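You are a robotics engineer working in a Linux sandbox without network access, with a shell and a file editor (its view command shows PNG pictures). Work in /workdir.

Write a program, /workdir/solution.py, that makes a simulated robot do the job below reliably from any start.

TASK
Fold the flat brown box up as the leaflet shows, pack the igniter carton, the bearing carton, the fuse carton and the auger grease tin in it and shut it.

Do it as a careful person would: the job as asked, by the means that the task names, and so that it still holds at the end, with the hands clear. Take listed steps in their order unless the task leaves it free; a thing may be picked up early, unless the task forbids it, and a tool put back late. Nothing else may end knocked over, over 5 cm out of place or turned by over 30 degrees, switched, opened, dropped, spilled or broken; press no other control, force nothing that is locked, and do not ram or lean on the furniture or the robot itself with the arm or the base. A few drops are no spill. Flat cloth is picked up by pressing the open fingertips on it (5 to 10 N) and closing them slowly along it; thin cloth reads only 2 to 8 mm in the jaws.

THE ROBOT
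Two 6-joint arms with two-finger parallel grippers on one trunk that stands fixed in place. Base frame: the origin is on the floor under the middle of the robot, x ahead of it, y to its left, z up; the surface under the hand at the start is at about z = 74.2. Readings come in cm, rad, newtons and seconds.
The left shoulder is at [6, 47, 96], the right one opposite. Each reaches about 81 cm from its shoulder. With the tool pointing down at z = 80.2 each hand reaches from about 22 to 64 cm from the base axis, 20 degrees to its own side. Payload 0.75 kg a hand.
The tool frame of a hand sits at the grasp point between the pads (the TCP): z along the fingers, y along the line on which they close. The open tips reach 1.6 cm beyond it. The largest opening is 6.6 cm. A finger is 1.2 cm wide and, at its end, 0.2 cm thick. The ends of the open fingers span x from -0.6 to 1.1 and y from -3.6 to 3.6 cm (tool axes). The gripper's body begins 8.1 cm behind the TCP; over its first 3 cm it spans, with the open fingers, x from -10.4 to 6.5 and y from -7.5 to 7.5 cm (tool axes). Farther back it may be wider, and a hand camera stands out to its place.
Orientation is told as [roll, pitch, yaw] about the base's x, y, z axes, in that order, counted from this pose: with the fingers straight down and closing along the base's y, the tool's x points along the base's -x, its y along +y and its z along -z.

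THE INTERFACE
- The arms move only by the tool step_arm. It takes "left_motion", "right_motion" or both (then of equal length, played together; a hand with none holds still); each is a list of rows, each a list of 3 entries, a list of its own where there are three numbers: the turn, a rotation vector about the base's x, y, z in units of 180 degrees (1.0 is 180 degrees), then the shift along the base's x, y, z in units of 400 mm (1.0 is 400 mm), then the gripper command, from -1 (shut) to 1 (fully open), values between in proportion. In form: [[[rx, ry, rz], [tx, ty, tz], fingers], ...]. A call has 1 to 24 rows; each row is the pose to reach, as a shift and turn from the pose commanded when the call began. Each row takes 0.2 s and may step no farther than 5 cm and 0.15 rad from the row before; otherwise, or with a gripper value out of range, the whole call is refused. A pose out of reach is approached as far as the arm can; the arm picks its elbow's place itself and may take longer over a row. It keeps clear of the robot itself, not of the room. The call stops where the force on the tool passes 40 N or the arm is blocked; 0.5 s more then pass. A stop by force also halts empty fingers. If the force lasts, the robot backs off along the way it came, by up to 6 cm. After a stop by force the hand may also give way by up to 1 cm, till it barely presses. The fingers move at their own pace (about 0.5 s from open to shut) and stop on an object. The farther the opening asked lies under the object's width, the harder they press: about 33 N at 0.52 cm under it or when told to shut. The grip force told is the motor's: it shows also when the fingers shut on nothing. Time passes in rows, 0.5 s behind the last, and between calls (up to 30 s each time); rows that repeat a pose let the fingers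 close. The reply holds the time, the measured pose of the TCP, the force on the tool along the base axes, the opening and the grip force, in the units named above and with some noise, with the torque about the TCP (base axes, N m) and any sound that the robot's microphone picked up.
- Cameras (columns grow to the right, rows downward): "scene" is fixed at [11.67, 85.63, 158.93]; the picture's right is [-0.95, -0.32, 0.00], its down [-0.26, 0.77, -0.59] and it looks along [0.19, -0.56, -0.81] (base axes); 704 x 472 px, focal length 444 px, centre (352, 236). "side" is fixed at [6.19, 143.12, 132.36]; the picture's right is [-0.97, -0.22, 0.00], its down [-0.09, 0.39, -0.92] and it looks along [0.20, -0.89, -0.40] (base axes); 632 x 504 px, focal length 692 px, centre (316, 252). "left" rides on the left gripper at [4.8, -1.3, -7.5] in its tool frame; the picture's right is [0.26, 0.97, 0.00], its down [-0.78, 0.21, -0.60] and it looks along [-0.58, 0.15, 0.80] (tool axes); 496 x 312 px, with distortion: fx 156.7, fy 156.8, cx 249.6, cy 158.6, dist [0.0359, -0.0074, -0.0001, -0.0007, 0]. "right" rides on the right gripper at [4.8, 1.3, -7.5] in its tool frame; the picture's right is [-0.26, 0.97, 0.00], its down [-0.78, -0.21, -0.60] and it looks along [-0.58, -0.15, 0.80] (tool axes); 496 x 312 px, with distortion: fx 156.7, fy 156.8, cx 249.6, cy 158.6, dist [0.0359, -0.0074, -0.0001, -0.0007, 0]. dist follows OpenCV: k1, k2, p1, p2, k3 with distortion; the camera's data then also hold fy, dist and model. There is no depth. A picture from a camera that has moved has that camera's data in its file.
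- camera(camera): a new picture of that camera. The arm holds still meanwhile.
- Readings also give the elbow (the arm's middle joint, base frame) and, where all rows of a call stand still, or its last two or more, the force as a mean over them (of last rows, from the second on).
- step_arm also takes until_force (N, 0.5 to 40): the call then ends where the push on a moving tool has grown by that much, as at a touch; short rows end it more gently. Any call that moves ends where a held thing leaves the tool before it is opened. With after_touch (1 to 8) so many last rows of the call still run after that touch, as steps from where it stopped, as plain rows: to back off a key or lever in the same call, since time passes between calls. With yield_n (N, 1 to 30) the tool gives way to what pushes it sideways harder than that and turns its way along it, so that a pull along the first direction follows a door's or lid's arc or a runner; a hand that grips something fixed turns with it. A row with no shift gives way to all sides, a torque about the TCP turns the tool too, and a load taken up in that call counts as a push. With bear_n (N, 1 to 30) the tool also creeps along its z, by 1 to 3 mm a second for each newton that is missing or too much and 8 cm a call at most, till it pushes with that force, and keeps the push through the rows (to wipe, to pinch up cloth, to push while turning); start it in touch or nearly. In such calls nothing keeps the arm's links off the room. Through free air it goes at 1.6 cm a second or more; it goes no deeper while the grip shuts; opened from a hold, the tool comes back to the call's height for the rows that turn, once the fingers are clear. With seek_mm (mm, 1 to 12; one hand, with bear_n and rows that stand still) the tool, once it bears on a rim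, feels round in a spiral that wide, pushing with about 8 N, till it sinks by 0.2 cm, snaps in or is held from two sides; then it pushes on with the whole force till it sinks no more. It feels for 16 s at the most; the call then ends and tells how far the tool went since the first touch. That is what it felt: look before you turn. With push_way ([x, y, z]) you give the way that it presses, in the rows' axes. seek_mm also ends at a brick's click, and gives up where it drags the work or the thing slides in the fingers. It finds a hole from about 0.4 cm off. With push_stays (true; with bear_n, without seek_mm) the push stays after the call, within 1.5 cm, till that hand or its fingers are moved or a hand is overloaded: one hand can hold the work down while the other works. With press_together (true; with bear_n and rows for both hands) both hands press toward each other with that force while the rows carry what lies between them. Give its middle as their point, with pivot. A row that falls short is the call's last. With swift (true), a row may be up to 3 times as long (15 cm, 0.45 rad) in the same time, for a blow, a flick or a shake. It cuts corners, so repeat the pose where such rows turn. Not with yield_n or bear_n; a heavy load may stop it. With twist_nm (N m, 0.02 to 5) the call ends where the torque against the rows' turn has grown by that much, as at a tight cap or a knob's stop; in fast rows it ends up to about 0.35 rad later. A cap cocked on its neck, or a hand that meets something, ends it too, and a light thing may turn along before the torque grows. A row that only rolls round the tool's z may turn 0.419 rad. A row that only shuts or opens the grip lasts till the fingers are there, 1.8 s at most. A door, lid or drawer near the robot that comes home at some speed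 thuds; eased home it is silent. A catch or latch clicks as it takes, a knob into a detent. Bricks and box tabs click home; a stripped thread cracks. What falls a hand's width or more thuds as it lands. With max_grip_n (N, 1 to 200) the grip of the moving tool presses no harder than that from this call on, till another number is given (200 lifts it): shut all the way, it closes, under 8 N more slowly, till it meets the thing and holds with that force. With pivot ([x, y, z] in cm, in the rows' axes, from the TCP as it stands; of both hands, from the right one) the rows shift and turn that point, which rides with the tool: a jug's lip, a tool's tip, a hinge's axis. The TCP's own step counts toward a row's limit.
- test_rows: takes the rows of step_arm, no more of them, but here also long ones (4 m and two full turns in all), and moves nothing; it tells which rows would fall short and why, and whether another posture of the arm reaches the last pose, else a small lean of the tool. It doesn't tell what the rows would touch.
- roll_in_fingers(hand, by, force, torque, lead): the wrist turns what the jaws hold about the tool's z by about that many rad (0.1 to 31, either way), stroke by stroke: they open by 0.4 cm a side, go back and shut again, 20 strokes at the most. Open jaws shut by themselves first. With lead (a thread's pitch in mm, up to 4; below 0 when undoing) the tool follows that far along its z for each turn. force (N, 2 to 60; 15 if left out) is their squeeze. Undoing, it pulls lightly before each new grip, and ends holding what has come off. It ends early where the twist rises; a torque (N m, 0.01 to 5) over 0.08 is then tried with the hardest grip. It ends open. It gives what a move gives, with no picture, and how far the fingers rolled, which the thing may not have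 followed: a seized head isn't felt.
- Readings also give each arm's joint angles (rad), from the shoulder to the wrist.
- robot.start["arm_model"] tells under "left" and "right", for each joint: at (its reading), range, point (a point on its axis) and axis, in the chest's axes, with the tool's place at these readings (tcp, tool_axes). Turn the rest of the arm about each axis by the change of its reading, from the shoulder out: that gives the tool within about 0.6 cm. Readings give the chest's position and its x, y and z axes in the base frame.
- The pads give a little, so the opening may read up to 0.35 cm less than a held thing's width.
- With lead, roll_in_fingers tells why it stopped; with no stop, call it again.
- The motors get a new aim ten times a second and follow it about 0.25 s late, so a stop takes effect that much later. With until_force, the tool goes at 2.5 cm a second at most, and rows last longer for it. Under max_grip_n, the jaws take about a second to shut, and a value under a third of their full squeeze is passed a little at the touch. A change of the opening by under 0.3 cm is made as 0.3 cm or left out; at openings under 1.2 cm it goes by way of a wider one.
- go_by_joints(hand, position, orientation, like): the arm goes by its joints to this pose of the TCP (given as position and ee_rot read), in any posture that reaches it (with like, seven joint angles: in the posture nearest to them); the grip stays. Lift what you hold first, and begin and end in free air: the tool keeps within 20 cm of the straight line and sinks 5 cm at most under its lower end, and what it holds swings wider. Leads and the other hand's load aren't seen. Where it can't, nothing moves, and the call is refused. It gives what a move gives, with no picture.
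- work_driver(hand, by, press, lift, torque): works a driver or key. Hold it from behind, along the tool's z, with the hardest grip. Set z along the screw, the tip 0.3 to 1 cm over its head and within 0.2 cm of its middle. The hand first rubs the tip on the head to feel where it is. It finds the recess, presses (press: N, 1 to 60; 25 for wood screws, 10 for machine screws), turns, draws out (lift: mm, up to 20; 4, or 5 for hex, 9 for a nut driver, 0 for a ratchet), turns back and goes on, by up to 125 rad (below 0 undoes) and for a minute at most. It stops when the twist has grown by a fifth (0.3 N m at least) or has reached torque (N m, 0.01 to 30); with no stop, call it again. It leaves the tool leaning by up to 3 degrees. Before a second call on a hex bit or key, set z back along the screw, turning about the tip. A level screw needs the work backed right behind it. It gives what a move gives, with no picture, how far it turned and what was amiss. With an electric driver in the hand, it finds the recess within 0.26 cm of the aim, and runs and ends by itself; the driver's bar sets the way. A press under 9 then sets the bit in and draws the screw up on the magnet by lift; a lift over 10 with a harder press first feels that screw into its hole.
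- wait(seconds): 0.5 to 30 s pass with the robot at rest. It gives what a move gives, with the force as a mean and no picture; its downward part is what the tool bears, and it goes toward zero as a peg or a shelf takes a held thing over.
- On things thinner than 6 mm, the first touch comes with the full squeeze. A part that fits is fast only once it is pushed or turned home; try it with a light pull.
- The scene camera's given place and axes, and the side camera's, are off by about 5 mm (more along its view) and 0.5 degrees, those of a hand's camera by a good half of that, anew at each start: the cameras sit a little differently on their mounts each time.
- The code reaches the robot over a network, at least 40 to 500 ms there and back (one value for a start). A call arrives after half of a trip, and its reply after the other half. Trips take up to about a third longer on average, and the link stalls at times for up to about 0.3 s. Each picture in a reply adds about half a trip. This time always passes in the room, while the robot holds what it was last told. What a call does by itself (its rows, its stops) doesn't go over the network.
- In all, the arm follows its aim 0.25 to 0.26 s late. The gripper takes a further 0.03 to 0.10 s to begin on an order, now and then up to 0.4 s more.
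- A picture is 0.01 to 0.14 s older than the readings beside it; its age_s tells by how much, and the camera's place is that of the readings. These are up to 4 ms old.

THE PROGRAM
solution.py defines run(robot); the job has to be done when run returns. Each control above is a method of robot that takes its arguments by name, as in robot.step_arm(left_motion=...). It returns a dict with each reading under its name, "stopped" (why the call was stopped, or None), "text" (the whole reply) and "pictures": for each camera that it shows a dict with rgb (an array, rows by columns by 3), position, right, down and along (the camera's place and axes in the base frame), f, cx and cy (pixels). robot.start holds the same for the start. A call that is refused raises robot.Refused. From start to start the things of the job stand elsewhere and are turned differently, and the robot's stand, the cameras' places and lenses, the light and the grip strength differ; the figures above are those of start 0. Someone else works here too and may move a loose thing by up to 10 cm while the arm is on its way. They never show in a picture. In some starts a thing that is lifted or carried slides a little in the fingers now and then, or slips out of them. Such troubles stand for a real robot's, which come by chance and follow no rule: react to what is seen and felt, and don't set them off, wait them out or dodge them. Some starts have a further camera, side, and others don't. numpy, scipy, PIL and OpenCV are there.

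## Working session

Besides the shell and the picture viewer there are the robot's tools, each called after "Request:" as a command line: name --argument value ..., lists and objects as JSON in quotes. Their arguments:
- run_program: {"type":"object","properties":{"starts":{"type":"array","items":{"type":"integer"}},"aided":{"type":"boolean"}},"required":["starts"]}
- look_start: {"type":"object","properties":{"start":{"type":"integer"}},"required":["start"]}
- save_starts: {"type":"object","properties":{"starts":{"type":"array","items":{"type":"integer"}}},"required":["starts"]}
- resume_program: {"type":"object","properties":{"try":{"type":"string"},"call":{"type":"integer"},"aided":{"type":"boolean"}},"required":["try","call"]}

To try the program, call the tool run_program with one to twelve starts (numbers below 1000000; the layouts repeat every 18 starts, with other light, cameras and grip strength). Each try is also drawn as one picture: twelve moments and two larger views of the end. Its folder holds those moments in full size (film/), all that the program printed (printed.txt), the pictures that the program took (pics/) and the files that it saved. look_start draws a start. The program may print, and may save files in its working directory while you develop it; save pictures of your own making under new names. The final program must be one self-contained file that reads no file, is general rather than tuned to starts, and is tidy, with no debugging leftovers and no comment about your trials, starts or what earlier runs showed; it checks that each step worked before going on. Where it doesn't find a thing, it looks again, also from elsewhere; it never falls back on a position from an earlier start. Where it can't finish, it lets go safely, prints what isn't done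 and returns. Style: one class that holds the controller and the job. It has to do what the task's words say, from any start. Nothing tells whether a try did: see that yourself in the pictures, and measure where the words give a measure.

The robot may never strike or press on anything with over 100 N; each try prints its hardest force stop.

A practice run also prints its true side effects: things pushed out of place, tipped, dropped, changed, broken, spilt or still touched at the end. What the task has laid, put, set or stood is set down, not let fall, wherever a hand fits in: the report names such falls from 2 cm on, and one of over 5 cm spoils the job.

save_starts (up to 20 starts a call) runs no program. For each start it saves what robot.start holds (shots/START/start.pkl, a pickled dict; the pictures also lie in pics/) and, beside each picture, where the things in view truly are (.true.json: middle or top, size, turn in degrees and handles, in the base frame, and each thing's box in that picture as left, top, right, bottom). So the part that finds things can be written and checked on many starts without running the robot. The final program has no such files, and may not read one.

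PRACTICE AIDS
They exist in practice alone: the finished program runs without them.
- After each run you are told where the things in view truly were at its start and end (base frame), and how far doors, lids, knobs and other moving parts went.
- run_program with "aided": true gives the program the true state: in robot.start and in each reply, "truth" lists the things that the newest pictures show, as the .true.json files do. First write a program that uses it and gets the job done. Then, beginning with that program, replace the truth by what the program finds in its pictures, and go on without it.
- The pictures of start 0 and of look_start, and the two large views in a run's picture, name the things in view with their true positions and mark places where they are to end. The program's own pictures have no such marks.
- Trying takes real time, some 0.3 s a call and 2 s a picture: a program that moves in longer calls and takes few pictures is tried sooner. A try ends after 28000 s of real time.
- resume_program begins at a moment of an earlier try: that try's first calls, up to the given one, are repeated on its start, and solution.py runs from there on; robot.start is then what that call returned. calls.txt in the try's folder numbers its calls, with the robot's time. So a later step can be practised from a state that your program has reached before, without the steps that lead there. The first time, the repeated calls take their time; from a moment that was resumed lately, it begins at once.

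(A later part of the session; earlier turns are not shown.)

```bash
cd /workdir; cat src/3_goods.py
```

```text
class Part:
    # ---------------------------------------------------------------- looking about
    def aloft(self, x, y, height, yaw, lean_y=0, lean_x=0):
        """A waypoint for open fingertips, in the base frame."""
        R = tool(yaw, lean_y, lean_x)
        return pose_way(vec(x, y, TABLE + height) - 1.6 * R[:, 2], R, OPEN)

    def survey(self):
        """Find the blank, the goods and the table's top, and measure the arms' errors."""
        views = []
        for name, picture in self.robot.start['pictures'].items():
            self.balance(name, picture)
            views.append(self.new_view(name, picture))
        tour = (((33, 24, 25, 0, 0, 5), (33, -18, 25, 0, 0, 5)),
                ((37, 30, 23, -90, -10), (38, -32, 23, 90)),
                ((36, 20, 22, 60, -20, 5), (38, -13, 22, 90, 12)),
                ((30, 22, 22, -40, 10, 10), (33, -4, 21, -30, 30, 5)))
        for shift in (0, -4, 4):
            for places in tour:
                self.travel(*(self.aloft(x, y + shift, *rest) for x, y, *rest in places))
                views += self.views(*HANDS)
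            if self.find_blank(views):
                break
            views = self.views()
        else:
            raise RuntimeError('the flat box is not to be seen')
        self.map_table(views)
        for name in GOODS:
            self.goods[name] = self.find_good(views, name, (42, -15), 36)

    def look(self, *hands, tune=False, glance=False):
        """Fit the box's state to new pictures, taken with the named hands high over it; a glance uses fewer cameras."""
        for dx, dy, height in ((0, 0, 22), (4, 4, 26), (-4, -2, 24)):
            x, y = self.box[0] + dx, self.box[1]
            lid_is_up = 15 < self.angle('back') and self.angle('back') + self.angle('lid') < 150
            ways = {'left': self.aloft(min(x, 41), y + 15 + dy, height, 0, -15),
                    'right': self.aloft(min(x - 1, 41), min(y - 12 - dy, -3), height, 0, 20)}
            if lid_is_up:
                ways['left'] = self.aloft(min(x, 41), y + 32 - dy, height + 6, 0, -25)
            if hands:
                self.travel(**{hand: ways[hand] for hand in hands}, height=22 if lid_is_up else 9)
            if self.fit(self.views('scene', *HANDS) if glance else self.views(), tune):
                return
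            glance = False
        raise RuntimeError('the box does not look as it should')

    def calibrate(self):
        """Measure the arms' errors on the flat blank, in postures like those of the work."""
        views = []
        for left, right in (((33, 26, 12, -90, -30), (33, -8, 12, 90, 28)),
                            ((39, 20, 13, 90, -12), (40, -8, 11, 0, 30, 10)),
                            ((33, 30, 14, 0, -25), (32, -1, 13, -90, 10)),
                            ((35, 20, 12, -60, -50), (34, -6, 12, 20, 50)),
                            ((34, 34, 15, 150, 5, 15), (35, -6, 16, 150, 5, 15))):
            self.travel(self.aloft(*left), self.aloft(*right))
            views += self.views(*HANDS)
        self.fit(views, tune=True)

    # ---------------------------------------------------------------- handling the goods
    def footprint(self, name, pose):
        """The outline of a thing that lies at pose."""
        length, width = GOODS[name][:2]
        if name == TIN:
            corners = [vec(*cs(angle)) * length / 2 for angle in range(0, 360, 30)]
        else:
            corners = mirrored([(length / 2, -width / 2), (length / 2, width / 2)])
        return pose[:2] + np.array(corners) @ rot(Z, pose[2])[:2, :2].T

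    def neighbours(self, name):
        """The outlines of the other things."""
        return [self.footprint(other, pose) for other, pose in self.goods.items() if other != name and pose is not None]

    def walls(self):
        """The points on the box's edges that stand up from the table."""
        points = self.shape(self.box)[0]
        return points[points[:, 2] > TABLE + 2]

    def hand_points(self, way, width):
        """Points on the outside of a hand's fingers, rail and cameras."""
        points = [(x * (0.6 + 0.32 * s), y * (width / 2 + out * (0.2 + 0.36 * s)), s)
                  for s in (0, 1, 2, 3, 4, 5, 7) for x in (-1, 0, 1) for y in (-1, 1) for out in (0, 1)]
        points += [(x, y, 9.3) for x in (-3, 3) for y in (-7.5, 0, 7.5)]
        points += [(x, y, s) for x, s in ((6.5, 8.5), (-7, 9.7), (-11.5, 11), (-11.5, 15)) for y in (-2.5, 2.5)]
        return way.p + (np.array(points) * (1, 1, -1) + 1.6 * Z) @ way.R.T

    def has_room(self, way, width, name):
        """Whether a hand there is clear of the robot's stand, the table, the leaflet, the other goods and the box."""
        points = self.hand_points(way, width)
        height = points[:, 2] - TABLE
        in_body = (points - way.p) @ way.R[:, 2] < -6
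        if np.any((points[:, 0] < 19.5) & (height > 3) & (height < 11)) or height[in_body].min() < 3:
            return False
        if np.any(inside(self.leaflet, points) > 0.33 * height - 1):
            return False
        if any(np.any(inside(other, points[height < 2.5]) > -0.35) for other in self.neighbours(name)):
            return False
        walls = self.walls()[:, None]
        near = np.linalg.norm(walls[..., :2] - points[:, :2], axis=2) < 0.6
        return not np.any(near & (walls[..., 2] > points[:, 2] - 0.5))

    def hold_on(self, pose, rise, twist, lean, tilt=0):
        """The hand's pose about a thing that lies at pose, rise over the table."""
        R, (c, s) = rot(Z, pose[2] + twist) @ tool(0, tilt, lean), cs(lean)
        height = rise + 0.55 + 0.6 * abs(s) + 0.8 * c + abs(tilt) / 40
        return pose_way(vec(*pose[:2], TABLE + height) - 0.8 * R[:, 2], R)

    def holds(self, hand, name, pose, rise, slack, leans=LEANS, tilt=0, reach=EASY_REACH):
        """Ways for a hand to hold a thing that lies at pose: twist, lean, tilt and joint angles, the best first."""
        length, width = GOODS[name][:2]
        arm = self.arms[hand]
        for lean in leans:
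            found = []
            for twist in range(0, 360, 20 if name == TIN else 90 if length == width else 180):
                way = self.hold_on(pose, rise, twist, lean, tilt)
                q = self.joints_for(arm, way.p, way.R) if self.stretch(hand, way) <= reach else None
                if q is None or abs(q[5]) > 2.8 or q[4] < 0.3:
                    continue
                if self.has_room(way, min(OPEN, width + slack), name):
                    found.append((abs(q[5]) + 2 * abs(q[3]), twist, lean, tilt, q))
            yield from (hold[1:] for hold in sorted(found, key=lambda hold: hold[0]))

    def takes(self, hand, name):
        """The holds on a thing where it lies; at full stretch or with the jaws aslant only if need be."""
        pose = self.goods[name]
        for slant, reach in ((0, EASY_REACH), (0, FULL_REACH), (12, FULL_REACH), (20, FULL_REACH), (28, EASY_REACH)):
            found = [hold for tilt in dict.fromkeys((slant, -slant))
                     for hold in self.holds(hand, name, pose, self.rise_at(pose), 2, tilt=tilt, reach=reach)]
            if found:
                return found
        return []

    def plan_transfer(self, hand, name, targets, rise):
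        """Holds at the thing and at the first of targets that it can be brought to, or None."""
        takes = self.takes(hand, name)
        leans = list(dict.fromkeys(take[1] for take in takes))
        for target in targets if takes else ():
            for twist, lean, _, q in self.holds(hand, name, target, rise, 0.9, leans):
                take = min((take for take in takes if take[1] == lean), key=lambda take: abs(take[3][5] - q[5]))
                return SimpleNamespace(hand=hand, take=take[:3], slot=self.in_box(target), place=(rise, twist, lean))

    def in_box(self, pose):
        return np.r_[self.axes[:2, :2].T @ (pose[:2] - self.box[:2]), pose[2] - self.box[2]]

    def in_room(self, slot):
        return self.box[:3] + np.r_[self.axes[:2, :2] @ slot[:2], slot[2]]

    def rise_at(self, pose):
        """The height of what a thing rests on: the box's floor or the table."""
        u, v, _ = self.in_box(pose)
        return CARD if abs(u) < 10 and abs(v) < 9 else 0.

    def lost(self):
        return [name for name, pose in self.goods.items() if pose is None]

    def search_goods(self, near=(30, -24)):
        """Look for lost things from one place after another. One that shows no label may have tumbled."""
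        places = ((30, -24, 90, -15), (42, -16, 90, -15), (30, -8, 0, 0, -15), (30, -32, 0, 0, -15),
                  (30, 0, 0, 15, -15), (42, -16, -90, 15), (38, -8, 90, 20), (38, -34, 90, -5))
        for height in (24, 22, 20):
            views = []
            for x, y, *turned in sorted(places, key=lambda place: np.hypot(place[0] - near[0], place[1] - near[1])):
                if not self.lost():
                    return
                self.travel(right=self.aloft(x, y, height, *turned))
                views += self.views('right')
                self.goods.update({name: self.find_good(views[-1:], name, (42, -12), 38) for name in self.lost()})
            for name in self.lost():
                glimpse = self.find_body(views, name, (42, -12), 38)
                if glimpse is not None:
                    self.inspect(name, *glimpse[1:3])
        if self.lost():
            raise RuntimeError(f'the {self.lost()[0]} is not to be seen')

    def inspect(self, name, x, y):
        """Look as straight down as the arm allows on a thing that has tumbled, and pull it if it doesn't lie flat."""
        ways = [pose_way(eye - R @ self.cameras['right'].place, R, OPEN)
                for eye in np.linspace((max(x, 27), y, TABLE + 27), (30, -24, TABLE + 27), 12)
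                for R in (tool(90, -15), tool(0, 0, -15), tool(-90, 15), tool(-120, 15, 10))]
        self.travel(right=next((way for way in ways if self.reaches('right', way)), ways[-1]))
        views = self.views('right')
        body = self.find_body(views, name, (x, y), 12)
        if body is not None and body[4] == GOODS[name][2]:
            self.upside_down.add(name)
        self.goods[name] = self.find_good(views, name, (x, y), 12)
        if self.goods[name] is None and body is not None:
            self.pull_clear(name, body[1:4])

    def room_at(self, name, pose):
        """How far a thing at pose would be from the box's walls, the other things and the table's edge."""
        outline = self.footprint(name, pose)
        points = np.vstack([self.walls()[:, :2]] + [ring(other, 9) for other in self.neighbours(name) + [self.leaflet]])
        return min(-inside(outline, points).max(), inside(self.table, outline).min(), 2)

    def pull_clear(self, name, pose):
        """Draw a thing by its top to free room, at last sideways, which lays it flat if it leans or stands on edge."""
        along, across = rot(Z, pose[2]).T[:2]

        def worth(path):
            start, side = pose + path[0] * along, path[1] * across
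            return self.room_at(name, start + 1.7 * side) + self.room_at(name, start + 3.5 * side) - abs(path[0]) / 4

        def finger(level, slid=0, drawn=0.2):
            return changed(self.hold_on(pose + slid * along + drawn * side * across, level, *hold), grip=0)

        slide, side = max(((slide, side) for slide in range(-6, 7, 2) for side in (1, -1)), key=worth)
        holds = [(hand, hold[:2]) for hand in HANDS[::-1] for hold in self.holds(hand, name, pose, 5, -3)]
        if not holds:
            raise RuntimeError(f'the {name} is out of reach')
        (hand, hold), self.goods[name] = holds[0], None
        self.travel(**{hand: finger(7)})
        for level in np.arange(6, 0.6, -0.4):
            self.move(**{hand: finger(level)}, dwell=0)
            if self.true_pose(self.arms[hand])[0][2] > finger(level).p[2] + 0.7:
                break
        self.move(**{hand: [finger(level, slide), finger(level, slide, 4.2)]}, step=0.5)
        self.move(**{hand: finger(8, slide, 4.2)})
        if hand == 'left':
            self.look('left')

    def carrying_height(self):
        """How high the fingertips take a load over the other things, and over the box once its walls stand."""
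        return 7.8 if self.angle('front') > 83 else 4.5

    def still_there(self, name, view):
        """Look for a thing in a view, and tell whether it lies where it was last seen."""
        before = self.goods[name]
        now = self.goods[name] = self.find_good([view], name, before, 17, self.rise_at(before))
        if now is None:
            return False
        turned = 0 if name == TIN else (now[2] - before[2] + 45) % 90 - 45
        if np.linalg.norm(now[:2] - before[:2]) > 1.2 or abs(turned) > 8:
            return False
        now[2] = before[2] + turned
        return True

    def looks_the_same(self, name, earlier, later):
        """Whether the middle of a thing's top shows the same colours in two views, in light or in shade."""
        pose, patches = self.goods[name], []
        for view, half in ((later, 3.4), (earlier, 2.4)):
            rgb = self.from_above(view, view.rgb, pose, half, self.rise_at(pose) + GOODS[name][2], 0.12)[0]
            rgb = cv2.GaussianBlur(rgb, (0, 0), 1) + 8
            patches.append(rgb / rgb.sum(2, keepdims=True))
        return cv2.matchTemplate(*patches, cv2.TM_CCOEFF_NORMED).max() > 0.7

    def line_up(self, name, choose):
        """Bring the fingertips just over a thing, looking on the way; gives choose's plan, or None if it is packed."""
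        for back in (8.5, 8.5, 12, 6.5, 10):
            self.search_goods()
            if self.angle('front') > 83 and self.is_in_slot(name):
                return None
            plan = choose(name)
            if plan is None:
                break
            take = self.hold_on(self.goods[name], 0, *plan.take)
            over = changed(take, p=take.p - back * take.R[:, 2], grip=OPEN)
            self.travel(**{plan.hand: over}, height=self.carrying_height(), max_grip_n=GOODS_GRIP)
            far, = self.views(plan.hand)
            if self.still_there(name, far):
                take = self.hold_on(self.goods[name], self.rise_at(self.goods[name]), *plan.take)
                self.move(**{plan.hand: self.raised(take, 2.6, min(OPEN, GOODS[name][1] + 2))}, free=[plan.hand])
                near, = self.views(plan.hand)
                if self.looks_the_same(name, far, near) or self.still_there(name, near):
                    return plan
        self.search_goods()
        self.pull_clear(name, self.goods[name])
        raise RuntimeError(f'the {name} could not be got hold of')

    def transfer(self, name, choose):
        """Pick a thing up and set it down where choose(name) plans to."""
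        plan, height = self.line_up(name, choose), self.carrying_height()
        if plan is None:
            return
        hand, pose, width = plan.hand, self.goods[name], GOODS[name][1]
        take = self.hold_on(pose, self.rise_at(pose), *plan.take)

        def place(rise=0., grip=None):
            return self.raised(self.hold_on(self.in_room(plan.slot), *plan.place), rise, grip)

        def held():
            return abs(self.arms[hand].width - width) < 0.6

        self.move(**{hand: take}, step=1.5, free=[hand])
        self.move(**{hand: self.raised(take, 0, 0)}, dwell=7)
        base = np.insert(self.footprint(name, pose), 2, TABLE + self.rise_at(pose), axis=1)
        self.goods[name], self.carrying = None, (base - take.p) @ take.R
        try:
            if not held():
                raise RuntimeError(f'the {name} is not between the fingers')
            if plan.place[0]:
                self.approach(lambda: {hand: place()}, gaps=(5.6, 1.2), height=height)
            else:
                self.travel(**{hand: place(1.2)}, height=height)
            self.move(**{hand: place(-0.1)}, step=0.5)
        except RuntimeError:
            if held():
                self.travel(**{hand: take}, height=height)
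            raise
        finally:
            self.carrying = None
        self.move(**{hand: place(0, min(OPEN, width + 0.9))}, dwell=3)
        self.move(**{hand: place(4)}, step=1.5)
        self.move(**{hand: [place(7), place(9, OPEN)]}, free=[hand])
        self.goods[name] = self.find_good(self.views(hand), name, self.in_room(plan.slot), 12, plan.place[0])

    def in_the_way(self, name, pose):
        """Whether a thing lies where the box will be folded, or where the right hand could hardly fetch it then."""
        far = np.linalg.norm(pose[:2] - self.arms['right'].points[1, :2]) > FULL_REACH + 2
        return far or self.footprint(name, pose)[:, 1].max() > self.free_line

    def free_places(self, name, places):
        """Those of places that are on the table and clear of everything, the roomy ones first."""
        for gap, margin in ((2.4, 0.8), (1.0, 0.8), (1.0, -0.5)):
            for place in places:
                corners = self.footprint(name, place)
                if (inside(self.table, corners).min() > margin and inside(self.leaflet, corners).max() < -3
                        and all(gap_between(corners, other) > gap for other in self.neighbours(name))):
                    yield place

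    def parking_places(self, name):
        """The free places out of the box's way, the handy ones first."""
        yaws = (0, 90) if GOODS[name][0] > GOODS[name][1] else (0,)
        places = [vec(x, y, yaw) for x in range(27, 62) for y in np.arange(-40, -19, 0.5) for yaw in yaws]
        places = [p for p in places if not self.in_the_way(name, p + 0.7 * Y)]
        places.sort(key=lambda p: p[0] - 4 * (name == IGNITER and p[2] == 0) + 0.6 * abs(p[1] + 23))
        return self.free_places(name, places)

    def plan_parking(self, name):
        """Plan to set a thing aside; out of the right hand's reach, the left turns it and brings it nearer."""
        plan = self.plan_transfer('right', name, self.parking_places(name), 0)
        if plan is None and not self.takes('right', name):
            edges = self.shape(self.box)[0][::3]
            places = [vec(x, y, 55) for x in range(28, 46, 2) for y in range(-4, 10, 2)]
            places = sorted((p for p in places if inside(self.footprint(name, p), edges).max() < -0.7), key=sum)
            plan = self.plan_transfer('left', name, self.free_places(name, places), 0)
        return plan

    def clear_the_table(self):
        """Set aside whatever lies where the box will be folded."""
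        for _ in range(10):
            self.attempt('finding the things', self.search_goods)
            names = [name for name in GOODS if self.in_the_way(name, self.goods[name])]
            if not names:
                return
            try:
                self.transfer(min(names, key=lambda name: self.goods[name][1]), self.plan_parking)
            except RuntimeError:
                self.back_off()
            if self.arms['left'].grip and self.here('left').p[2] < TABLE + 16:
                self.travel(left=self.aloft(33, 24, 20, 0))
        raise RuntimeError('the table could not be cleared')

    def is_packed(self, name):
        pose = self.goods[name]
        return pose is not None and np.all(np.abs(self.footprint(name, self.in_box(pose))) < (10.1, 9.1))

    def is_in_slot(self, name):
        if not self.is_packed(name):
            return False
        length, width = GOODS[name][:2]
        du, dv, turned = self.in_box(self.goods[name]) - SLOTS[name]
        return abs(du) < 2 and abs(dv) < 1.7 and (length == width or abs(cs(turned)[1]) < 0.4)

    def plan_packing(self, name):
        """Plan to put a thing in its slot, or else to where it is easier to get at."""
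        slots = [SLOTS[name] + vec(du, dv, 0) for du in (0, -0.5, 0.5, -1, 1) for dv in (0, -0.5, 0.5)]
        return (self.plan_transfer('right', name, map(self.in_room, slots), CARD)
                or self.plan_transfer('left', name, map(self.in_room, slots), CARD) or self.plan_parking(name))

    def pack(self):
        """Put the things in one by one, then look for all of them afresh."""
        def put_in(name):
            if not self.stands_at(PACKING_PLACE):
                self.bring(PACKING_PLACE)
                self.goods = dict.fromkeys(GOODS)
            self.transfer(name, self.plan_packing)

        self.attempt('bringing the box up', lambda: self.bring(PACKING_PLACE), lambda: self.stands_at(PACKING_PLACE))
        for _ in range(3):
            for name in GOODS:
                with suppress(RuntimeError):
                    self.attempt(f'packing the {name}', lambda: put_in(name), lambda: self.is_in_slot(name), 4)
            self.goods = dict.fromkeys(GOODS)
            self.attempt('finding the things', lambda: self.search_goods(self.box[:2]))
            if all(map(self.is_packed, GOODS)):
                return
        raise RuntimeError('not all the things are in the box')
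```

```bash
cd /workdir; cat src/0_head.py | sed -n 1,155p
```

```text
"""Folds a flat mailer box up, packs three cartons and a tin in it and shuts it.

The box is tracked as a hinged model of its panels, fitted to the card's edges in the pictures; the same fit
measures the errors of the cameras and the arms. Each step is planned in the box's frame, checked by a new
look and repeated if it did not work. A step that cannot be done raises RuntimeError.

Lengths are in cm, forces in N and angles in degrees, except for joint angles and rotation vectors (rad).
The box's frame lies on the table under the middle of its floor: u runs from the near side wall to the far
one, and v from the front wall to the back wall, which carries the lid.
"""
import re
from contextlib import suppress
from types import SimpleNamespace

import cv2
import numpy as np
from scipy.linalg import block_diag

HANDS = ('left', 'right')
X, Y, Z = np.eye(3)

# The robot: the joints that move, their stiffness (N m/rad), the widest grip and how far out a wrist is taken.
JOINTS = [0, 1, 3, 4, 5, 6]
STIFFNESS = np.array([180., 280, 280, 60, 110, 20])
OPEN = 6.6
EASY_REACH, FULL_REACH = 55.5, 58
FIRM_PUSH = 10.5

# The table's height and hue (log of red, green and blue over green), and the card's thickness.
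TABLE = 74.2
TABLE_TONE = np.array([-0.14, 0, 0.13])
CARD = 0.3

# Length, width and height of each thing to pack, and the length and width of its label or lid.
IGNITER, BEARING, FUSE, TIN = 'igniter carton', 'bearing carton', 'fuse carton', 'auger grease tin'
GOODS = {IGNITER: (11.0, 3.2, 2.2, 10.0, 2.7), BEARING: (4.6, 4.6, 2.0, 4.1, 3.6),
         FUSE: (6.2, 3.8, 2.0, 5.8, 3.2), TIN: (4.8, 4.8, 2.1, 4.8, 4.8)}
# The hue of each one's body, how far that may vary, and its least saturation.
COLOURS = {IGNITER: (0, 15, 0.5), BEARING: (220, 20, 0.5), FUSE: (50, 16, 0.58), TIN: (125, 30, 0.4)}
GOODS_GRIP = 9
LEANS = (0, 12, -12, 22, -22, 32, -32, 40, -40)

# Where the box is brought to be packed and shut (x, y, yaw), and where each thing goes in it (u, v, yaw).
PACKING_PLACE = np.array([34., -5, -3])
SLOTS = {IGNITER: (-2.7, 4.6, 0), BEARING: (5.9, 3.7, 0), FUSE: (-3.5, -3, 0), TIN: (4, -3, 0)}


def vec(*a):
    return np.array(a, float)


def unit(v):
    return np.asarray(v, float) / np.linalg.norm(v)


def turn(vector):
    return cv2.Rodrigues(np.asarray(vector, float))[0]


def rotvec(R):
    return cv2.Rodrigues(R)[0].ravel()


def rot(axis, degrees):
    return turn(unit(axis) * np.radians(degrees))


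def cs(degrees):
    return np.cos(np.radians(degrees)), np.sin(np.radians(degrees))


def tool(yaw, lean_y=0, lean_x=0):
    """Fingers down and turned by yaw, then swung to point toward +y, then toward +x."""
    return rot(Y, -lean_x) @ rot(X, lean_y) @ rot(Z, yaw) @ np.diag([-1., 1, -1])


def pose_way(p, R, grip=None, push=(0, 0, 0), touch=1.6 * Z):
    """A waypoint: the TCP's pose, the opening, and the push that the hand's point touch exerts."""
    return SimpleNamespace(p=p, R=R, grip=grip, push=vec(*push), touch=touch, q=None)


def changed(way, **values):
    return SimpleNamespace(**{**vars(way), **values})


def mirrored(half):
    return half + [(-u, v) for u, v in half[::-1]]


def ring(corners, count):
    """So many points along each edge of a polygon."""
    return np.linspace(corners, np.roll(corners, 1, 0), count).reshape(-1, 2)


def inside(polygon, points):
    """How far each point lies inside a polygon."""
    return np.array([cv2.pointPolygonTest(np.float32(polygon), (float(p[0]), float(p[1])), True) for p in points])


def gap_between(a, b):
    return -max(inside(a, ring(b, 5)).max(), inside(b, ring(a, 5)).max())


def blank():
    """The blank's panels: name, parent, a point on the crease, the way out from it, and the outline."""
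    panels = [
        ('floor', None, (0, 0), (0, 0), mirrored([(10.15, -9.15), (10.15, 9.15)])),
        ('front', 'floor', (0, -9.15), (0, -1), mirrored([(10.3, -14.05), (10.3, -9.15)])),
        ('rim', 'front', (0, -14.05), (0, -1), mirrored([(9.85, -14.73), (9.85, -14.05)])),
        ('inner', 'rim', (0, -14.73), (0, -1),
         mirrored([(3.8, -19.3), (4.05, -19.6), (7.25, -19.6), (7.5, -19.3), (9.53, -19.3), (9.85, -14.73)])),
        ('back', 'floor', (0, 9.15), (0, 1), mirrored([(10.3, 9.15), (10.3, 14.09)])),
        ('lid', 'back', (0, 14.09), (0, 1), mirrored([(9.67, 14.09), (9.67, 31.4)])),
        ('flap', 'lid', (0, 31.4), (0, 1), mirrored([(9.1, 31.4), (8.1, 35.4)]))]
    for m, end in ((1, 'far '), (-1, 'near ')):
        for name, parent, crease, way, outline in (
                ('side', 'floor', (10.15, 0), (1, 0), [(10.15, -8.8), (15.08, -8.8), (15.08, 8.8), (10.15, 8.8)]),
                ('front ear', end + 'side', (0, -8.8), (0, -1),
                 [(10.45, -8.8), (10.45, -14.7), (13.85, -14.7), (14.87, -12.85), (14.87, -8.8)]),
                ('back ear', end + 'side', (0, 8.8), (0, 1),
                 [(10.45, 8.8), (14.87, 8.8), (14.87, 12.7), (13.85, 14.53), (10.45, 14.53)]),
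                ('wing', 'lid', (9.67, 0), (1, 0),
                 [(9.67, 14.6), (11, 15.2), (12.5, 16.9), (13.8, 19.3), (13.8, 29.1), (9.67, 30.7)])):
            flip = vec(m, 1)
            panels.append((end + name, parent, flip * crease, flip * way, (flip * outline)[::m]))
    return panels


PANELS = blank()
STATE = ['x', 'y', 'yaw'] + [panel[0] for panel in PANELS[1:]]


class Part:
    """Controls both arms, keeps track of the box and the goods, and does the job."""

    def __init__(self, robot):
        self.robot = robot
        self.reply = robot.start
        self.arms = {hand: self.new_arm(hand) for hand in HANDS}
        self.carrying, self.clicks = None, 0

        self.cameras = {}
        for name, picture in robot.start['pictures'].items():
            self.cameras[name] = self.new_camera(name, picture)
        self.error_doubt = np.diag(np.concatenate([camera.doubt for camera in self.cameras.values()]) ** 2)
        self.errors = np.zeros(len(self.error_doubt))

        outlines = [self.outline(np.array(panel[4], float)) for panel in PANELS]
        self.owner = np.concatenate([[i] * len(points) for i, points in enumerate(outlines)])
        self.plain = np.vstack(outlines)
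        self.box, self.doubt, self.last_seen = np.zeros((3, len(STATE)))

        self.goods, self.stations, self.upside_down = {}, {}, set()
        self.table = self.leaflet = self.free_line = self.overbend = None
        self.table_edge = 23
```

```bash
cd /workdir; cat src/2_sight.py; cat gd.py; cat runs/089_start127/log.txt | grep -v '^#' | cut -c1-150
```

```text
class Part:
    # ---------------------------------------------------------------- cameras
    def new_camera(self, name, picture):
        """A camera's mount, and which of the errors to be measured are its own and its arm's."""
        arm = self.arms.get(name)
        p, R = self.forward(arm, arm.q)[:2] if arm else (np.zeros(3), np.eye(3))
        u, _, vt = np.linalg.svd(np.column_stack([picture[k] for k in ('right', 'down', 'along')]))
        doubt = np.r_[[.7] * 3, np.radians([.6] * 3)]
        if arm:
            doubt = np.r_[doubt / 2, [.15] * 3, np.radians([1.5, 1, 1, 3, 2, 3])]
        first = sum(len(camera.doubt) for camera in self.cameras.values())
        return SimpleNamespace(name=name, arm=arm, place=R.T @ (picture['position'] - p), axes=R.T @ u @ vt,
                               doubt=doubt, errors=first + np.arange(len(doubt)), gains=np.ones(3))

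    def balance(self, name, picture):
        """Take a camera's colour cast out, by the blue of the table."""
        view = self.new_view(name, picture)
        rgb = self.from_above(view, view.rgb, (45, 8), 24, 0, 0.5)[0]
        tones = np.log(rgb[rgb.max(2) > 70] + 8)
        if len(tones) > 300:
            warmth = tones[:, 0] - tones[:, 2]
            table = np.median((tones - tones[:, 1:2])[warmth < np.percentile(warmth, 4) + 0.12], 0)
            view.camera.gains = np.exp(np.clip(TABLE_TONE - table, -0.1, 0.1))

    def new_view(self, name, picture):
        """A picture without distortion. Its sign is 1 on card, -1 off it and 0 where that can't be told."""
        K = np.array([[picture['f'], 0, picture['cx'] - .5],
                      [0, picture.get('fy', picture['f']), picture['cy'] - .5], Z])
        camera = self.cameras[name]
        rgb = (picture['rgb'] * camera.gains).astype(np.float32)
        if 'dist' in picture:
            rgb = cv2.undistort(rgb, K, np.array(picture['dist'], float))
        rgb = cv2.GaussianBlur(rgb, (0, 0), 0.8)
        red, green, blue = np.log(rgb + 8).transpose(2, 0, 1)
        a, b, light = red - green, green - blue, rgb.max(2)
        card = (light > 40) & (b > 0.13) & (b < 0.8) & (a > 0.03) & (a < b + 0.1)
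        other = ~card & (a + b < 0.2) & (light > np.where(a + b < -0.12, 45, 85))
        view = SimpleNamespace(camera=camera, q=camera.arm.q if camera.arm else None, K=K, rgb=rgb, nudge=np.zeros(6),
                               warmth=rgb[..., 0] - rgb[..., 2], sign=card.astype(np.float32) - other)
        for arm in () if camera.arm else self.arms.values():
            p, R = self.true_pose(arm)
            joints = [arm.points[1], arm.elbow, p - 20 * R[:, 2], p - 13 * R[:, 2]]
            links = np.vstack([np.linspace(a, b, 15) for a, b in zip(joints, joints[1:])])
            for pixel, depth in zip(*self.project(view, links)):
                if depth > 15:
                    cv2.circle(view.sign, pixel.astype(int).tolist(), int(4.2 * K[0, 0] / depth), 0, -1)
        return view

    def views(self, *names):
        """New pictures from the named cameras, or from all."""
        return [self.new_view(name, self.call('camera', camera=name)['pictures'][name])
                for name in names or self.cameras]

    def view_pose(self, view, change=0):
        """Where a picture was taken from, with the measured errors taken into account."""
        camera, error = view.camera, self.errors[view.camera.errors] + change
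        p, R = camera.place + error[:3], turn(error[3:6]) @ camera.axes
        if camera.arm:
            P, Q, _ = self.forward(camera.arm, view.q + error[9:])
            p, R = P + error[6:9] + Q @ p, Q @ R
        return p + R @ view.nudge[:3], R @ turn(view.nudge[3:])

    def project(self, view, points, pose=None):
        """The pixels and depths of points in the room."""
        p, R = pose or self.view_pose(view)
        seen = (points - p) @ R @ view.K.T
        return seen[..., :2] / np.maximum(seen[..., 2:], 0.5), seen[..., 2]

    def from_above(self, view, image, centre, half, height, cell):
        """What a picture shows on a level square about centre, and where each cell of it is."""
        steps = np.arange(-half, half + cell / 2, cell)
        x, y = np.meshgrid(centre[0] + steps, centre[1] + steps)
        pixels, depth = self.project(view, np.dstack([x, y, np.full_like(x, TABLE + height)]))
        pixels[depth < 1] = -9
        return cv2.remap(image, pixels.astype(np.float32), None, cv2.INTER_LINEAR), np.dstack([x, y])

    # ---------------------------------------------------------------- the box's model
    @property
    def origin(self):
        return vec(*self.box[:2], TABLE)

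    @property
    def axes(self):
        return rot(Z, self.box[2])

    def angle(self, name):
        return self.box[STATE.index(name)]

    def expect(self, name, value, doubt):
        """Tell the next fit where a crease should be by now; no doubt means that it is fixed."""
        self.box[STATE.index(name)], self.doubt[STATE.index(name)] = value, doubt

    def outline(self, corners):
        """Points along a panel's edges: u, v, the edge's direction and whether it is clear of the corners."""
        points = []
        for a, b in zip(corners, np.roll(corners, -1, 0)):
            steps = np.linspace(0, 1, int(np.linalg.norm(b - a) / 0.55) + 2)[:-1]
            points += [(*(a + s * (b - a)), *unit(b - a), s > 0) for s in steps]
        return np.array(points)

    def shape(self, box):
        """Where the edge points of all panels are in the room, and their panels' axes."""
        frames = {'floor': (rot(Z, box[2]), vec(box[0], box[1], TABLE + CARD / 2))}
        for (name, parent, crease, way, _), angle in zip(PANELS[1:], box[3:]):
            (R, t), Q, crease = frames[parent], rot(vec(way[1], -way[0], 0), angle), vec(*crease, 0)
            frames[name] = R @ Q, t + R @ (crease - Q @ crease)
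        R, t = (np.array(part)[self.owner] for part in zip(*frames.values()))
        return t + R[:, :, 0] * self.plain[:, :1] + R[:, :, 1] * self.plain[:, 1:2], R

    def silhouette(self, view, points, R, pose=None):
        pixels, depth = self.project(view, points[:, None] + vec(-.5, .5)[:, None] * CARD * R[:, None, :, 2], pose)
        mask = np.zeros(view.sign.shape, np.uint8)
        pixels, ahead = np.round(pixels * 4).astype(np.int32), depth.min(1) > 0.5
        for i in range(len(PANELS)):
            corners = pixels[ahead & (self.owner == i)].reshape(-1, 2)
            if len(corners):
                cv2.fillConvexPoly(mask, cv2.convexHull(corners), 1, shift=2)
        return mask

    def edges(self, view, points, R, reach):
        """Match the model's silhouette to card edges within reach pixels.

        Gives the matched points' numbers, their offsets to the card's face, and slopes whose product with
        a point in the camera's axes is its distance from its edge in pixels. Notes in the view which points
        the picture bears out (1) or gainsays (-1)."""
        pose = self.view_pose(view)
        along = R[:, :, 0] * self.plain[:, 2:3] + R[:, :, 1] * self.plain[:, 3:4]
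        out = np.cross(along, points - pose[0])
        out *= np.sign(np.sum(out * np.cross(along, R[:, :, 2]), 1))[:, None]
        face = CARD / 2 * np.sign(np.sum(out * R[:, :, 2], 1))[:, None] * R[:, :, 2]
        pixels, depth = self.project(view, points + face, pose)
        normal = (out @ pose[1])[:, :2]
        normal /= np.linalg.norm(normal, axis=1, keepdims=True) + 1e-9

        def profile(image, steps, border=0):
            at = (pixels[:, None] + steps[:, None] * normal[:, None]).astype(np.float32)
            return cv2.remap(image, at, None, cv2.INTER_LINEAR, borderValue=border)

        covered = profile(self.silhouette(view, points, R, pose), vec(-4, 2, 4, 6), 1)
        exposed = covered[:, 1:].max(1) == 0
        exposed &= (depth > 3) & (self.plain[:, 4] > 0)
        steps = np.arange(-reach - 4, reach + 4.1, 0.5)
        warmth, sign = profile(view.warmth, steps), profile(view.sign, steps)
        within, beyond = profile(view.sign, vec(-3, 3)).T
        verdict = np.where(within * beyond < -0.8, np.sign(within), -1. * (within * beyond > 0.8))
        view.verdict = exposed * covered[:, 0] * verdict
        ray = points - pose[0]
        behind = pose[0][0] + ray[:, 0] * (pose[0][2] - TABLE) / np.maximum(-ray[:, 2], 1)
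        view.verdict[(behind < self.table_edge + 1.5) & (beyond > 0)] = 0
        drop = warmth[:, 7:-9] - warmth[:, 9:-7]
        peak = np.zeros(drop.shape, bool)
        peak[:, 1:-1] = (drop[:, 1:-1] >= drop[:, :-2]) & (drop[:, 1:-1] > drop[:, 2:])
        peak &= (sign[:, 3:-13] > .9) & (sign[:, 14:-2] < -.9) & (sign[:, 16:] < -.9)
        score = drop * peak / (1 + (steps[8:-8] / reach) ** 2)
        which = np.flatnonzero(exposed & (score.max(1) > 3))
        best = score[which].argmax(1)
        before, top, after = (drop[which, best + k] for k in (-1, 0, 1))
        offset = steps[8:-8][best] + (before - after) / (before - 2 * top + after) / 4 - 0.15
        found = pixels[which] + offset[:, None] * normal[which]
        lines = np.column_stack([normal[which], -np.sum(normal[which] * found, 1)])
        return which, face[which], lines @ view.K / depth[which, None]

    def adjust(self, views, expected, reaches, tune):
        """Fit the box's state, and with tune the cameras' and arms' errors too, to the edges in views."""
        free = np.flatnonzero(self.doubt)
        tuned = slice(len(free), len(free) + len(self.errors))
        firmness = block_diag(np.diag(self.doubt[free] ** -2), np.linalg.inv(self.error_doubt),
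                              *[np.diag(np.r_[[.06] * 3, [.002] * 3] ** -2)] * len(views))
        prior = np.r_[expected[free], self.errors, np.zeros(6 * len(views))]
        for reach in reaches:
            points, R = self.shape(self.box)
            moves = np.array([self.shape(self.box + .01 * e)[0] - points for e in np.eye(len(STATE))[free]]) / .01
            rows, gaps = [], []
            for i, view in enumerate(views):
                which, face, slopes = self.edges(view, points, R, reach)
                p, Q = self.view_pose(view)
                seen = (points[which] + face - p) @ Q
                J, twist = np.zeros((len(which), len(prior))), -np.hstack([slopes, np.cross(seen, slopes)])
                J[:, :len(free)] = np.sum(moves[:, which] * (slopes @ Q.T), 2).T
                for k, change in zip(view.camera.errors, 1e-4 * np.eye(len(view.camera.errors))) if tune else ():
                    moved, turned = self.view_pose(view, change)
                    J[:, tuned.start + k] = twist @ np.r_[(moved - p) @ Q, rotvec(Q.T @ turned)] / 1e-4
                J[:, tuned.stop + 6 * i:][:, :6] = twist
                rows.append(J)
                gaps.append(np.sum(slopes * seen, 1))
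            J, gap = np.vstack(rows), np.concatenate(gaps)
            now = np.concatenate([self.box[free], self.errors] + [view.nudge for view in views])
            step = np.zeros(len(now))
            for scale in reach / vec(2, 4, 6, 6):
                weight = 0.25 / (scale ** 2 + (gap + J @ step) ** 2)
                spread = np.linalg.inv((J.T * weight) @ J + firmness)
                step = -spread @ (J.T @ (weight * gap) + firmness @ (now - prior))
            now += step
            self.box[free], self.errors = now[:len(free)], now[tuned]
            for view, nudge in zip(views, now[tuned.stop:].reshape(-1, 6)):
                view.nudge = nudge
        self.doubt[free] = np.sqrt(np.diag(spread))[:len(free)]
        self.set_errors(self.errors, (spread + spread.T)[tuned, tuned] / 2)

    def set_errors(self, errors, doubt):
        self.errors, self.error_doubt = errors, doubt
        for hand, arm in self.arms.items():
            arm.shift, arm.offset = np.split(errors[self.cameras[hand].errors[6:]], [3])

    def slide_into_place(self, views, expected):
        """Search about a state in coarse steps for the silhouette that covers most card and least else."""
        poses = [self.view_pose(view) for view in views]
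        free = np.flatnonzero(self.doubt > np.r_[.7, .7, [3] * (len(STATE) - 2)])

        def rated(box):
            points, R = self.shape(box)
            cover = sum(cv2.sumElems(v.sign * self.silhouette(v, points, R, pose))[0] for v, pose in zip(views, poses))
            surprise = np.sum(((box - expected)[free] / self.doubt[free]) ** 2)
            return SimpleNamespace(worth=cover - 40 * surprise, box=box, expected=expected)

        ways = list(np.diag(self.doubt)[free])
        for a, b in (('back', 'lid'), ('front', 'inner')):
            if STATE.index(a) in free and STATE.index(b) in free:
                ways.append(self.doubt[STATE.index(a)] * (np.equal(STATE, a) - 1.25 * np.equal(STATE, b)))
        best = rated(expected.copy())
        for size in (1, 1, .5, .5, .25, .25, .12, .12):
            for way in ways:
                nearby = [rated(best.box + size * k * way) for k in (-2, -1, 1, 2)]
                best = max([best] + nearby, key=lambda state: state.worth)
        return best

    def borne_out(self, views):
        """The share of the silhouette that the pictures confirm."""
        verdicts = np.array([view.verdict for view in views])
        return np.sum(verdicts > 0) / (np.sum(verdicts != 0) + 3)

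    def fit(self, views, tune=False):
        """Bring the box's state up to date. It may be as expected or as last seen, and it may have been moved."""
        expected, doubt, errors = self.box.copy(), self.doubt.copy(), (self.errors, self.error_doubt)
        doubt[3:] = np.where(doubt[3:] > 0, np.hypot(doubt[3:], 2), 0)
        unchanged = np.where((doubt > 3) & (np.abs(self.last_seen - expected) > 15), self.last_seen, expected)
        unchanged[:3] = expected[:3]
        for off in (vec(1, 1, 3), vec(5, 5, 12)):
            self.doubt = np.r_[np.maximum(doubt[:3], off), doubt[3:]]
            best = self.slide_into_place(views, expected)
            if np.any(unchanged != expected):
                other = self.slide_into_place(views, unchanged)
                best = other if other.worth > best.worth + 60 else best
            self.box = best.box
            self.adjust(views, best.expected, (12, 8, 5, 3, 3), tune)
            if self.borne_out(views) > 0.7:
                self.last_seen = self.box.copy()
                return True
            self.set_errors(*errors)
            for view in views:
                view.nudge = np.zeros(6)
        self.box, self.doubt = expected, doubt
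        return False

    def find_blank(self, views):
        """Search the whole table for the flat blank, and take a first measure of the arms' errors on it."""
        signs, places = zip(*(self.from_above(view, view.sign, (40, 20), 60, CARD, 1.) for view in views))
        best, errors = (-np.inf,), (self.errors, self.error_doubt)
        for yaw in range(-180, 180, 4):
            pattern = np.zeros((81, 81), np.float32)
            for panel in PANELS:
                cv2.fillPoly(pattern, [np.round(np.array(panel[4]) @ rot(Z, yaw)[:2, :2].T + 40).astype(np.int32)], 1)
            pattern = 1.5 * pattern - 0.5 * cv2.dilate(pattern, np.ones((7, 7)))
            scores = cv2.filter2D(sum(signs), -1, pattern, borderType=cv2.BORDER_CONSTANT)
            _, score, _, (column, row) = cv2.minMaxLoc(scores)
            best = max(best, (score, *places[0][row, column], yaw))
        self.box[:3], self.doubt[:3] = best[1:], (4, 4, 8)
        self.adjust(views, self.box.copy(), (26, 22, 18, 14, 10, 7, 5, 3, 3), True)
        if self.borne_out(views) > 0.7:
            return True
        self.set_errors(*errors)
        return False

    # ---------------------------------------------------------------- seeing the goods and the table
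    def sightings(self, view, name, centre, half, rise):
        """Misfit, x, y and yaw of the tin's green lid, or of a label told by its brightness or the colour round it."""
        height, size, cell = GOODS[name][2], GOODS[name][3:], 0.12
        rgb, places = self.from_above(view, view.rgb, centre, half, rise + height, cell)
        red, green, blue = rgb.transpose(2, 0, 1) + 8
        image = green - np.maximum(red, blue) if name == TIN else rgb.min(2)
        image = cv2.morphologyEx(image, cv2.MORPH_CLOSE, np.ones((5, 5)))
        masks = [(image > level, 1.1) for level in (range(12, 70, 6) if name == TIN else range(90, 250, 10))]
        if name != TIN:
            tint = {IGNITER: red / green, BEARING: blue / red, FUSE: green / blue}[name]
            masks += [((tint < level) & (green > 30), 0.9) for level in np.geomspace(1.08, 1.55, 12)]

        def is_label(middle, sides, yaw):
            boxes = (cv2.boxPoints((middle, np.add(sides, margin / cell), yaw)) for margin in (0.36, -0.6))
            rim, label = (tuple(ring(box, 12).round().astype(int).clip(0, len(rgb) - 1).T[::-1]) for box in boxes)
            (r, g, b), white = np.median(rgb[rim], 0), np.median(rgb[label], 0)
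            hue = {IGNITER: r > 1.12 * g, BEARING: b > max(1.04 * r, g), FUSE: g > 1.1 * b and 0.8 * g < r < 1.3 * g}
            return (hue[name] and max(r, g, b) > 55 and white.min() > max(90, 0.7 * white.max(), min(r, g, b) + 10)
                    and np.percentile(tint[rim], 60) > 1.04 * np.median(tint[label]))

        for mask, most in masks:
            for contour in cv2.findContours(mask.astype(np.uint8), cv2.RETR_LIST, cv2.CHAIN_APPROX_NONE)[0]:
                middle, sides, yaw = cv2.minAreaRect(contour)
                if min(sides) * cell < 1.5:
                    continue
                full = (cv2.contourArea(contour) + cv2.contourArea(cv2.convexHull(contour))) / 2 / np.prod(sides)
                misfit = np.abs(np.sort(sides)[::-1] * cell - size).sum()
                misfit += 4 * abs(full - (0.785 if name == TIN else 0.95))
                if misfit < most and (name == TIN or is_label(middle, sides, yaw)):
                    yield (misfit, *(places[0, 0] + cell * np.array(middle)), yaw + 90 * (sides[1] > sides[0]))

    def bodies(self, view, name, centre, half, rise, height):
        """Misfit, x, y and yaw of a thing told by its colour alone, that rests so as to be of this height."""
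        (hue, spread, least), size, cell = COLOURS[name], list(GOODS[name][:3]), 0.12
        size.remove(height)
        rgb, places = self.from_above(view, view.rgb, centre, half, rise + height, cell)
        h, s, v = cv2.cvtColor(rgb + 8, cv2.COLOR_RGB2HSV).transpose(2, 0, 1)
        mask = (np.abs((h - hue + 180) % 360 - 180) < spread) & (s > least) & (v > 50)
        eye = self.view_pose(view)[0]
        for contour in cv2.findContours(mask.astype(np.uint8), cv2.RETR_EXTERNAL, cv2.CHAIN_APPROX_SIMPLE)[0]:
            middle, sides, yaw = cv2.minAreaRect(contour)
            middle, yaw = places[0, 0] + cell * np.array(middle), yaw + 90 * (sides[1] > sides[0])
            axes, excess = rot(Z, yaw)[:2, :2], np.sort(sides)[::-1] * cell - size
            flanks = (eye[:2] - middle) @ axes * height / (eye[2] - TABLE)
            shown = np.clip(excess, 0, np.abs(flanks))
            if inside(self.table, [middle])[0] > 0:
                yield (np.abs(excess - shown).sum(), *(middle - axes @ (np.sign(flanks) * shown / 2)), yaw)

    def find_body(self, views, name, centre, half):
        """Misfit, x, y, yaw and height of a thing on whichever face it rests, or None."""
        found = [(*body, height) for view in views for height in set(GOODS[name][:3])
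                 for body in self.bodies(view, name, centre, half, 0, height) if body[0] < 4]
        return np.array(min(found)) if found else None

    def find_good(self, views, name, centre, half, rise=0.):
        """Where a thing lies flat (x, y, yaw) by the view that shows it best, or None."""
        found = []
        for view in views:
            seen = list(self.sightings(view, name, centre, half, rise))
            if not seen and name in self.upside_down:
                seen = [body for body in self.bodies(view, name, centre, half, rise, GOODS[name][2]) if body[0] < 1.2]
            found += [(misfit + np.linalg.norm(self.view_pose(view)[0] - (x, y, TABLE)) / 40, x, y, yaw)
                      for misfit, x, y, yaw in seen]
        return np.array(min(found)[1:]) if found else None

    def map_table(self, views):
        """Note the outlines of the table's top and of the leaflet's foot."""
        top, paper = 0, 0
        for view in views:
            rgb, places = self.from_above(view, view.rgb, (45, 0), 60, 0, 0.5)
            red, green, blue = rgb.transpose(2, 0, 1)
            top += 1 * ((blue > 1.08 * red) & (blue > 1.02 * green) & (blue > 60))
            paper += 1 * ((red > 0.97 * blue) & (red < 1.3 * blue) & (red > 120))

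        def hull(mask):
            mask = cv2.morphologyEx(mask.astype(np.uint8), cv2.MORPH_OPEN, np.ones((7, 7)))
            contours = cv2.findContours(mask, cv2.RETR_EXTERNAL, cv2.CHAIN_APPROX_SIMPLE)[0]
            column, row = cv2.convexHull(max(contours, key=cv2.contourArea, default=np.int32([[[-1, -1]]])))[:, 0].T
            return places[row, column].astype(np.float32)

        self.table = hull(top > 1)
        self.table_edge = self.table[:, 0].min()
        self.leaflet = hull((paper > top) & (places[..., 0] > 42) & (places[..., 1] > -20) & (places[..., 1] < 55))

import sys,json,pickle,glob
sys.path.insert(0,'/workdir')
from dev import *
from PIL import Image
def job(n=4):
    s=Dev(SimpleNamespace(start=pickle.load(open(f'/workdir/shots/{n}/start.pkl','rb')))); s.out=sys.stdout; return s
def view_of(s,f):
    d=json.load(open(f[:-4]+'.json')); d['rgb']=np.array(Image.open(f).convert('RGB'))
    v=s.new_view(f[:-4].split('_')[-1],d); v.pose=(np.array(d['position']),np.column_stack([d[k] for k in('right','down','along')])); return v
Dev.view_pose=lambda s,v,c=0:v.pose
resume ('083_start127', 540) 0.0
TOSS 570 wall 3 bear [30.1, -17.0, 76.5] uv[ -3.3 -13.3] yaw179 tilt90 n570
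   >> PULL 589 bearing carton [ 30.1  -17.12 180.  ] [[30.1, -17.0, 76.5], 179.0, 90, 589]
   >>   -> 600 [[30.2, -16.9, 76.5], 179.0, 90, 598]
  OK 636 bear [40.3, -0.3, 75.5] uv[6. 4.] yaw-92 tilt180 n636 [ 39.96  -0.32 177.8 ] {'bearing carton'}
TOSS 650 wall 8 fuse [34.5, -12.9, 82.9] uv[ 0.9 -8.9] yaw147 tilt7 n640
   >> PULL 669 fuse carton [ 32.75 -18.89  11.31] [[34.5, -12.9, 82.9], 147.0, 7, 640]
   >>   -> 686 [[29.6, -22.9, 75.2], -168.0, 180, 685]
   >> PULL 705 fuse carton [ 29.09 -22.9    4.09] [[29.6, -22.9, 75.2], -168.0, 180, 685]
   >>   -> 722 [[29.6, -19.0, 75.2], -168.0, 180, 722]
   >> PULL 741 fuse carton [ 30.51 -18.97   9.46] [[29.6, -19.0, 75.2], -168.0, 180, 741]
   >>   -> 758 [[28.6, -22.7, 75.2], -168.0, 180, 757]
TROUBLE 758 the fuse carton is not to be seen ['<lambda>:25', 'transfer:1082', 'line_up:1060'] x=34.1 y=-3.8 yaw=-2.93 FW=89.5 WT=79.7 IW=99.3 BW=27.5
   >> PULL 786 fuse carton [ 28.32 -22.46  11.31] [[28.6, -22.7, 75.2], -168.0, 180, 757]
   >>   -> 803 [[29.7, -26.1, 75.2], -168.0, 180, 802]
   >> PULL 822 fuse carton [ 29.57 -26.27  11.31] [[29.7, -26.1, 75.2], -168.0, 180, 802]
   >>   -> 839 [[29.3, -22.4, 75.2], -168.0, 180, 839]
   >> PULL 858 fuse carton [ 29.09 -22.37  11.31] [[29.3, -22.4, 75.2], -168.0, 180, 858]
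   >>   -> 875 [[28.8, -18.3, 75.2], -168.0, 180, 875]
TROUBLE 875 the fuse carton is not to be seen ['<lambda>:25', 'transfer:1082', 'line_up:1060'] x=34.1 y=-3.8 yaw=-2.93 FW=89.5 WT=79.7 IW=99.3 BW=27.5
   >> PULL 903 fuse carton [ 28.87 -18.86  14.04] [[28.8, -18.3, 75.2], -168.0, 180, 903]
   >>   -> 920 [[29.9, -21.5, 75.2], -168.0, 180, 920]
   >> PULL 939 fuse carton [ 29.1  -21.43   4.4 ] [[29.9, -21.5, 75.2], -168.0, 180, 939]
   >>   -> 956 [[30.0, -17.5, 75.2], -169.0, 180, 956]
   >> PULL 975 fuse carton [ 30.91 -18.57 100.01] [[30.0, -17.5, 75.2], -169.0, 180, 975]
   >>   -> 992 [[26.4, -17.9, 75.2], -169.0, 180, 992]
TROUBLE 992 the fuse carton is not to be seen ['<lambda>:25', 'transfer:1082', 'line_up:1060'] x=34.1 y=-3.8 yaw=-2.93 FW=89.5 WT=79.7 IW=99.3 BW=27.5
   >> PULL 1020 fuse carton [ 26.47 -17.5   11.31] [[26.4, -17.9, 75.2], -169.0, 180, 1020]
   >>   -> 1037 [[29.4, -20.7, 75.2], -168.0, 180, 1037]
   >> PULL 1056 fuse carton [ 29.16 -20.44   9.46] [[29.4, -20.7, 75.2], -168.0, 180, 1056]
   >>   -> 1073 [[30.2, -24.0, 75.2], -167.0, 180, 1073]
   >> PULL 1092 fuse carton [ 30.44 -24.13  10.01] [[30.2, -24.0, 75.2], -167.0, 180, 1092]
   >>   -> 1109 [[29.8, -20.1, 75.2], -167.0, 180, 1109]
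TROUBLE 1109 the fuse carton is not to be seen ['<lambda>:25', 'transfer:1082', 'line_up:1060'] x=34.1 y=-3.8 yaw=-2.93 FW=89.5 WT=79.7 IW=99.3 BW=27.
FAILED 1118 RuntimeError('packing did not succeed') ['attempt:1769'] fuse [29.8, -20.1, 75.2] uv[ -3.5 -16.4] yaw-167 tilt180 n1118
```

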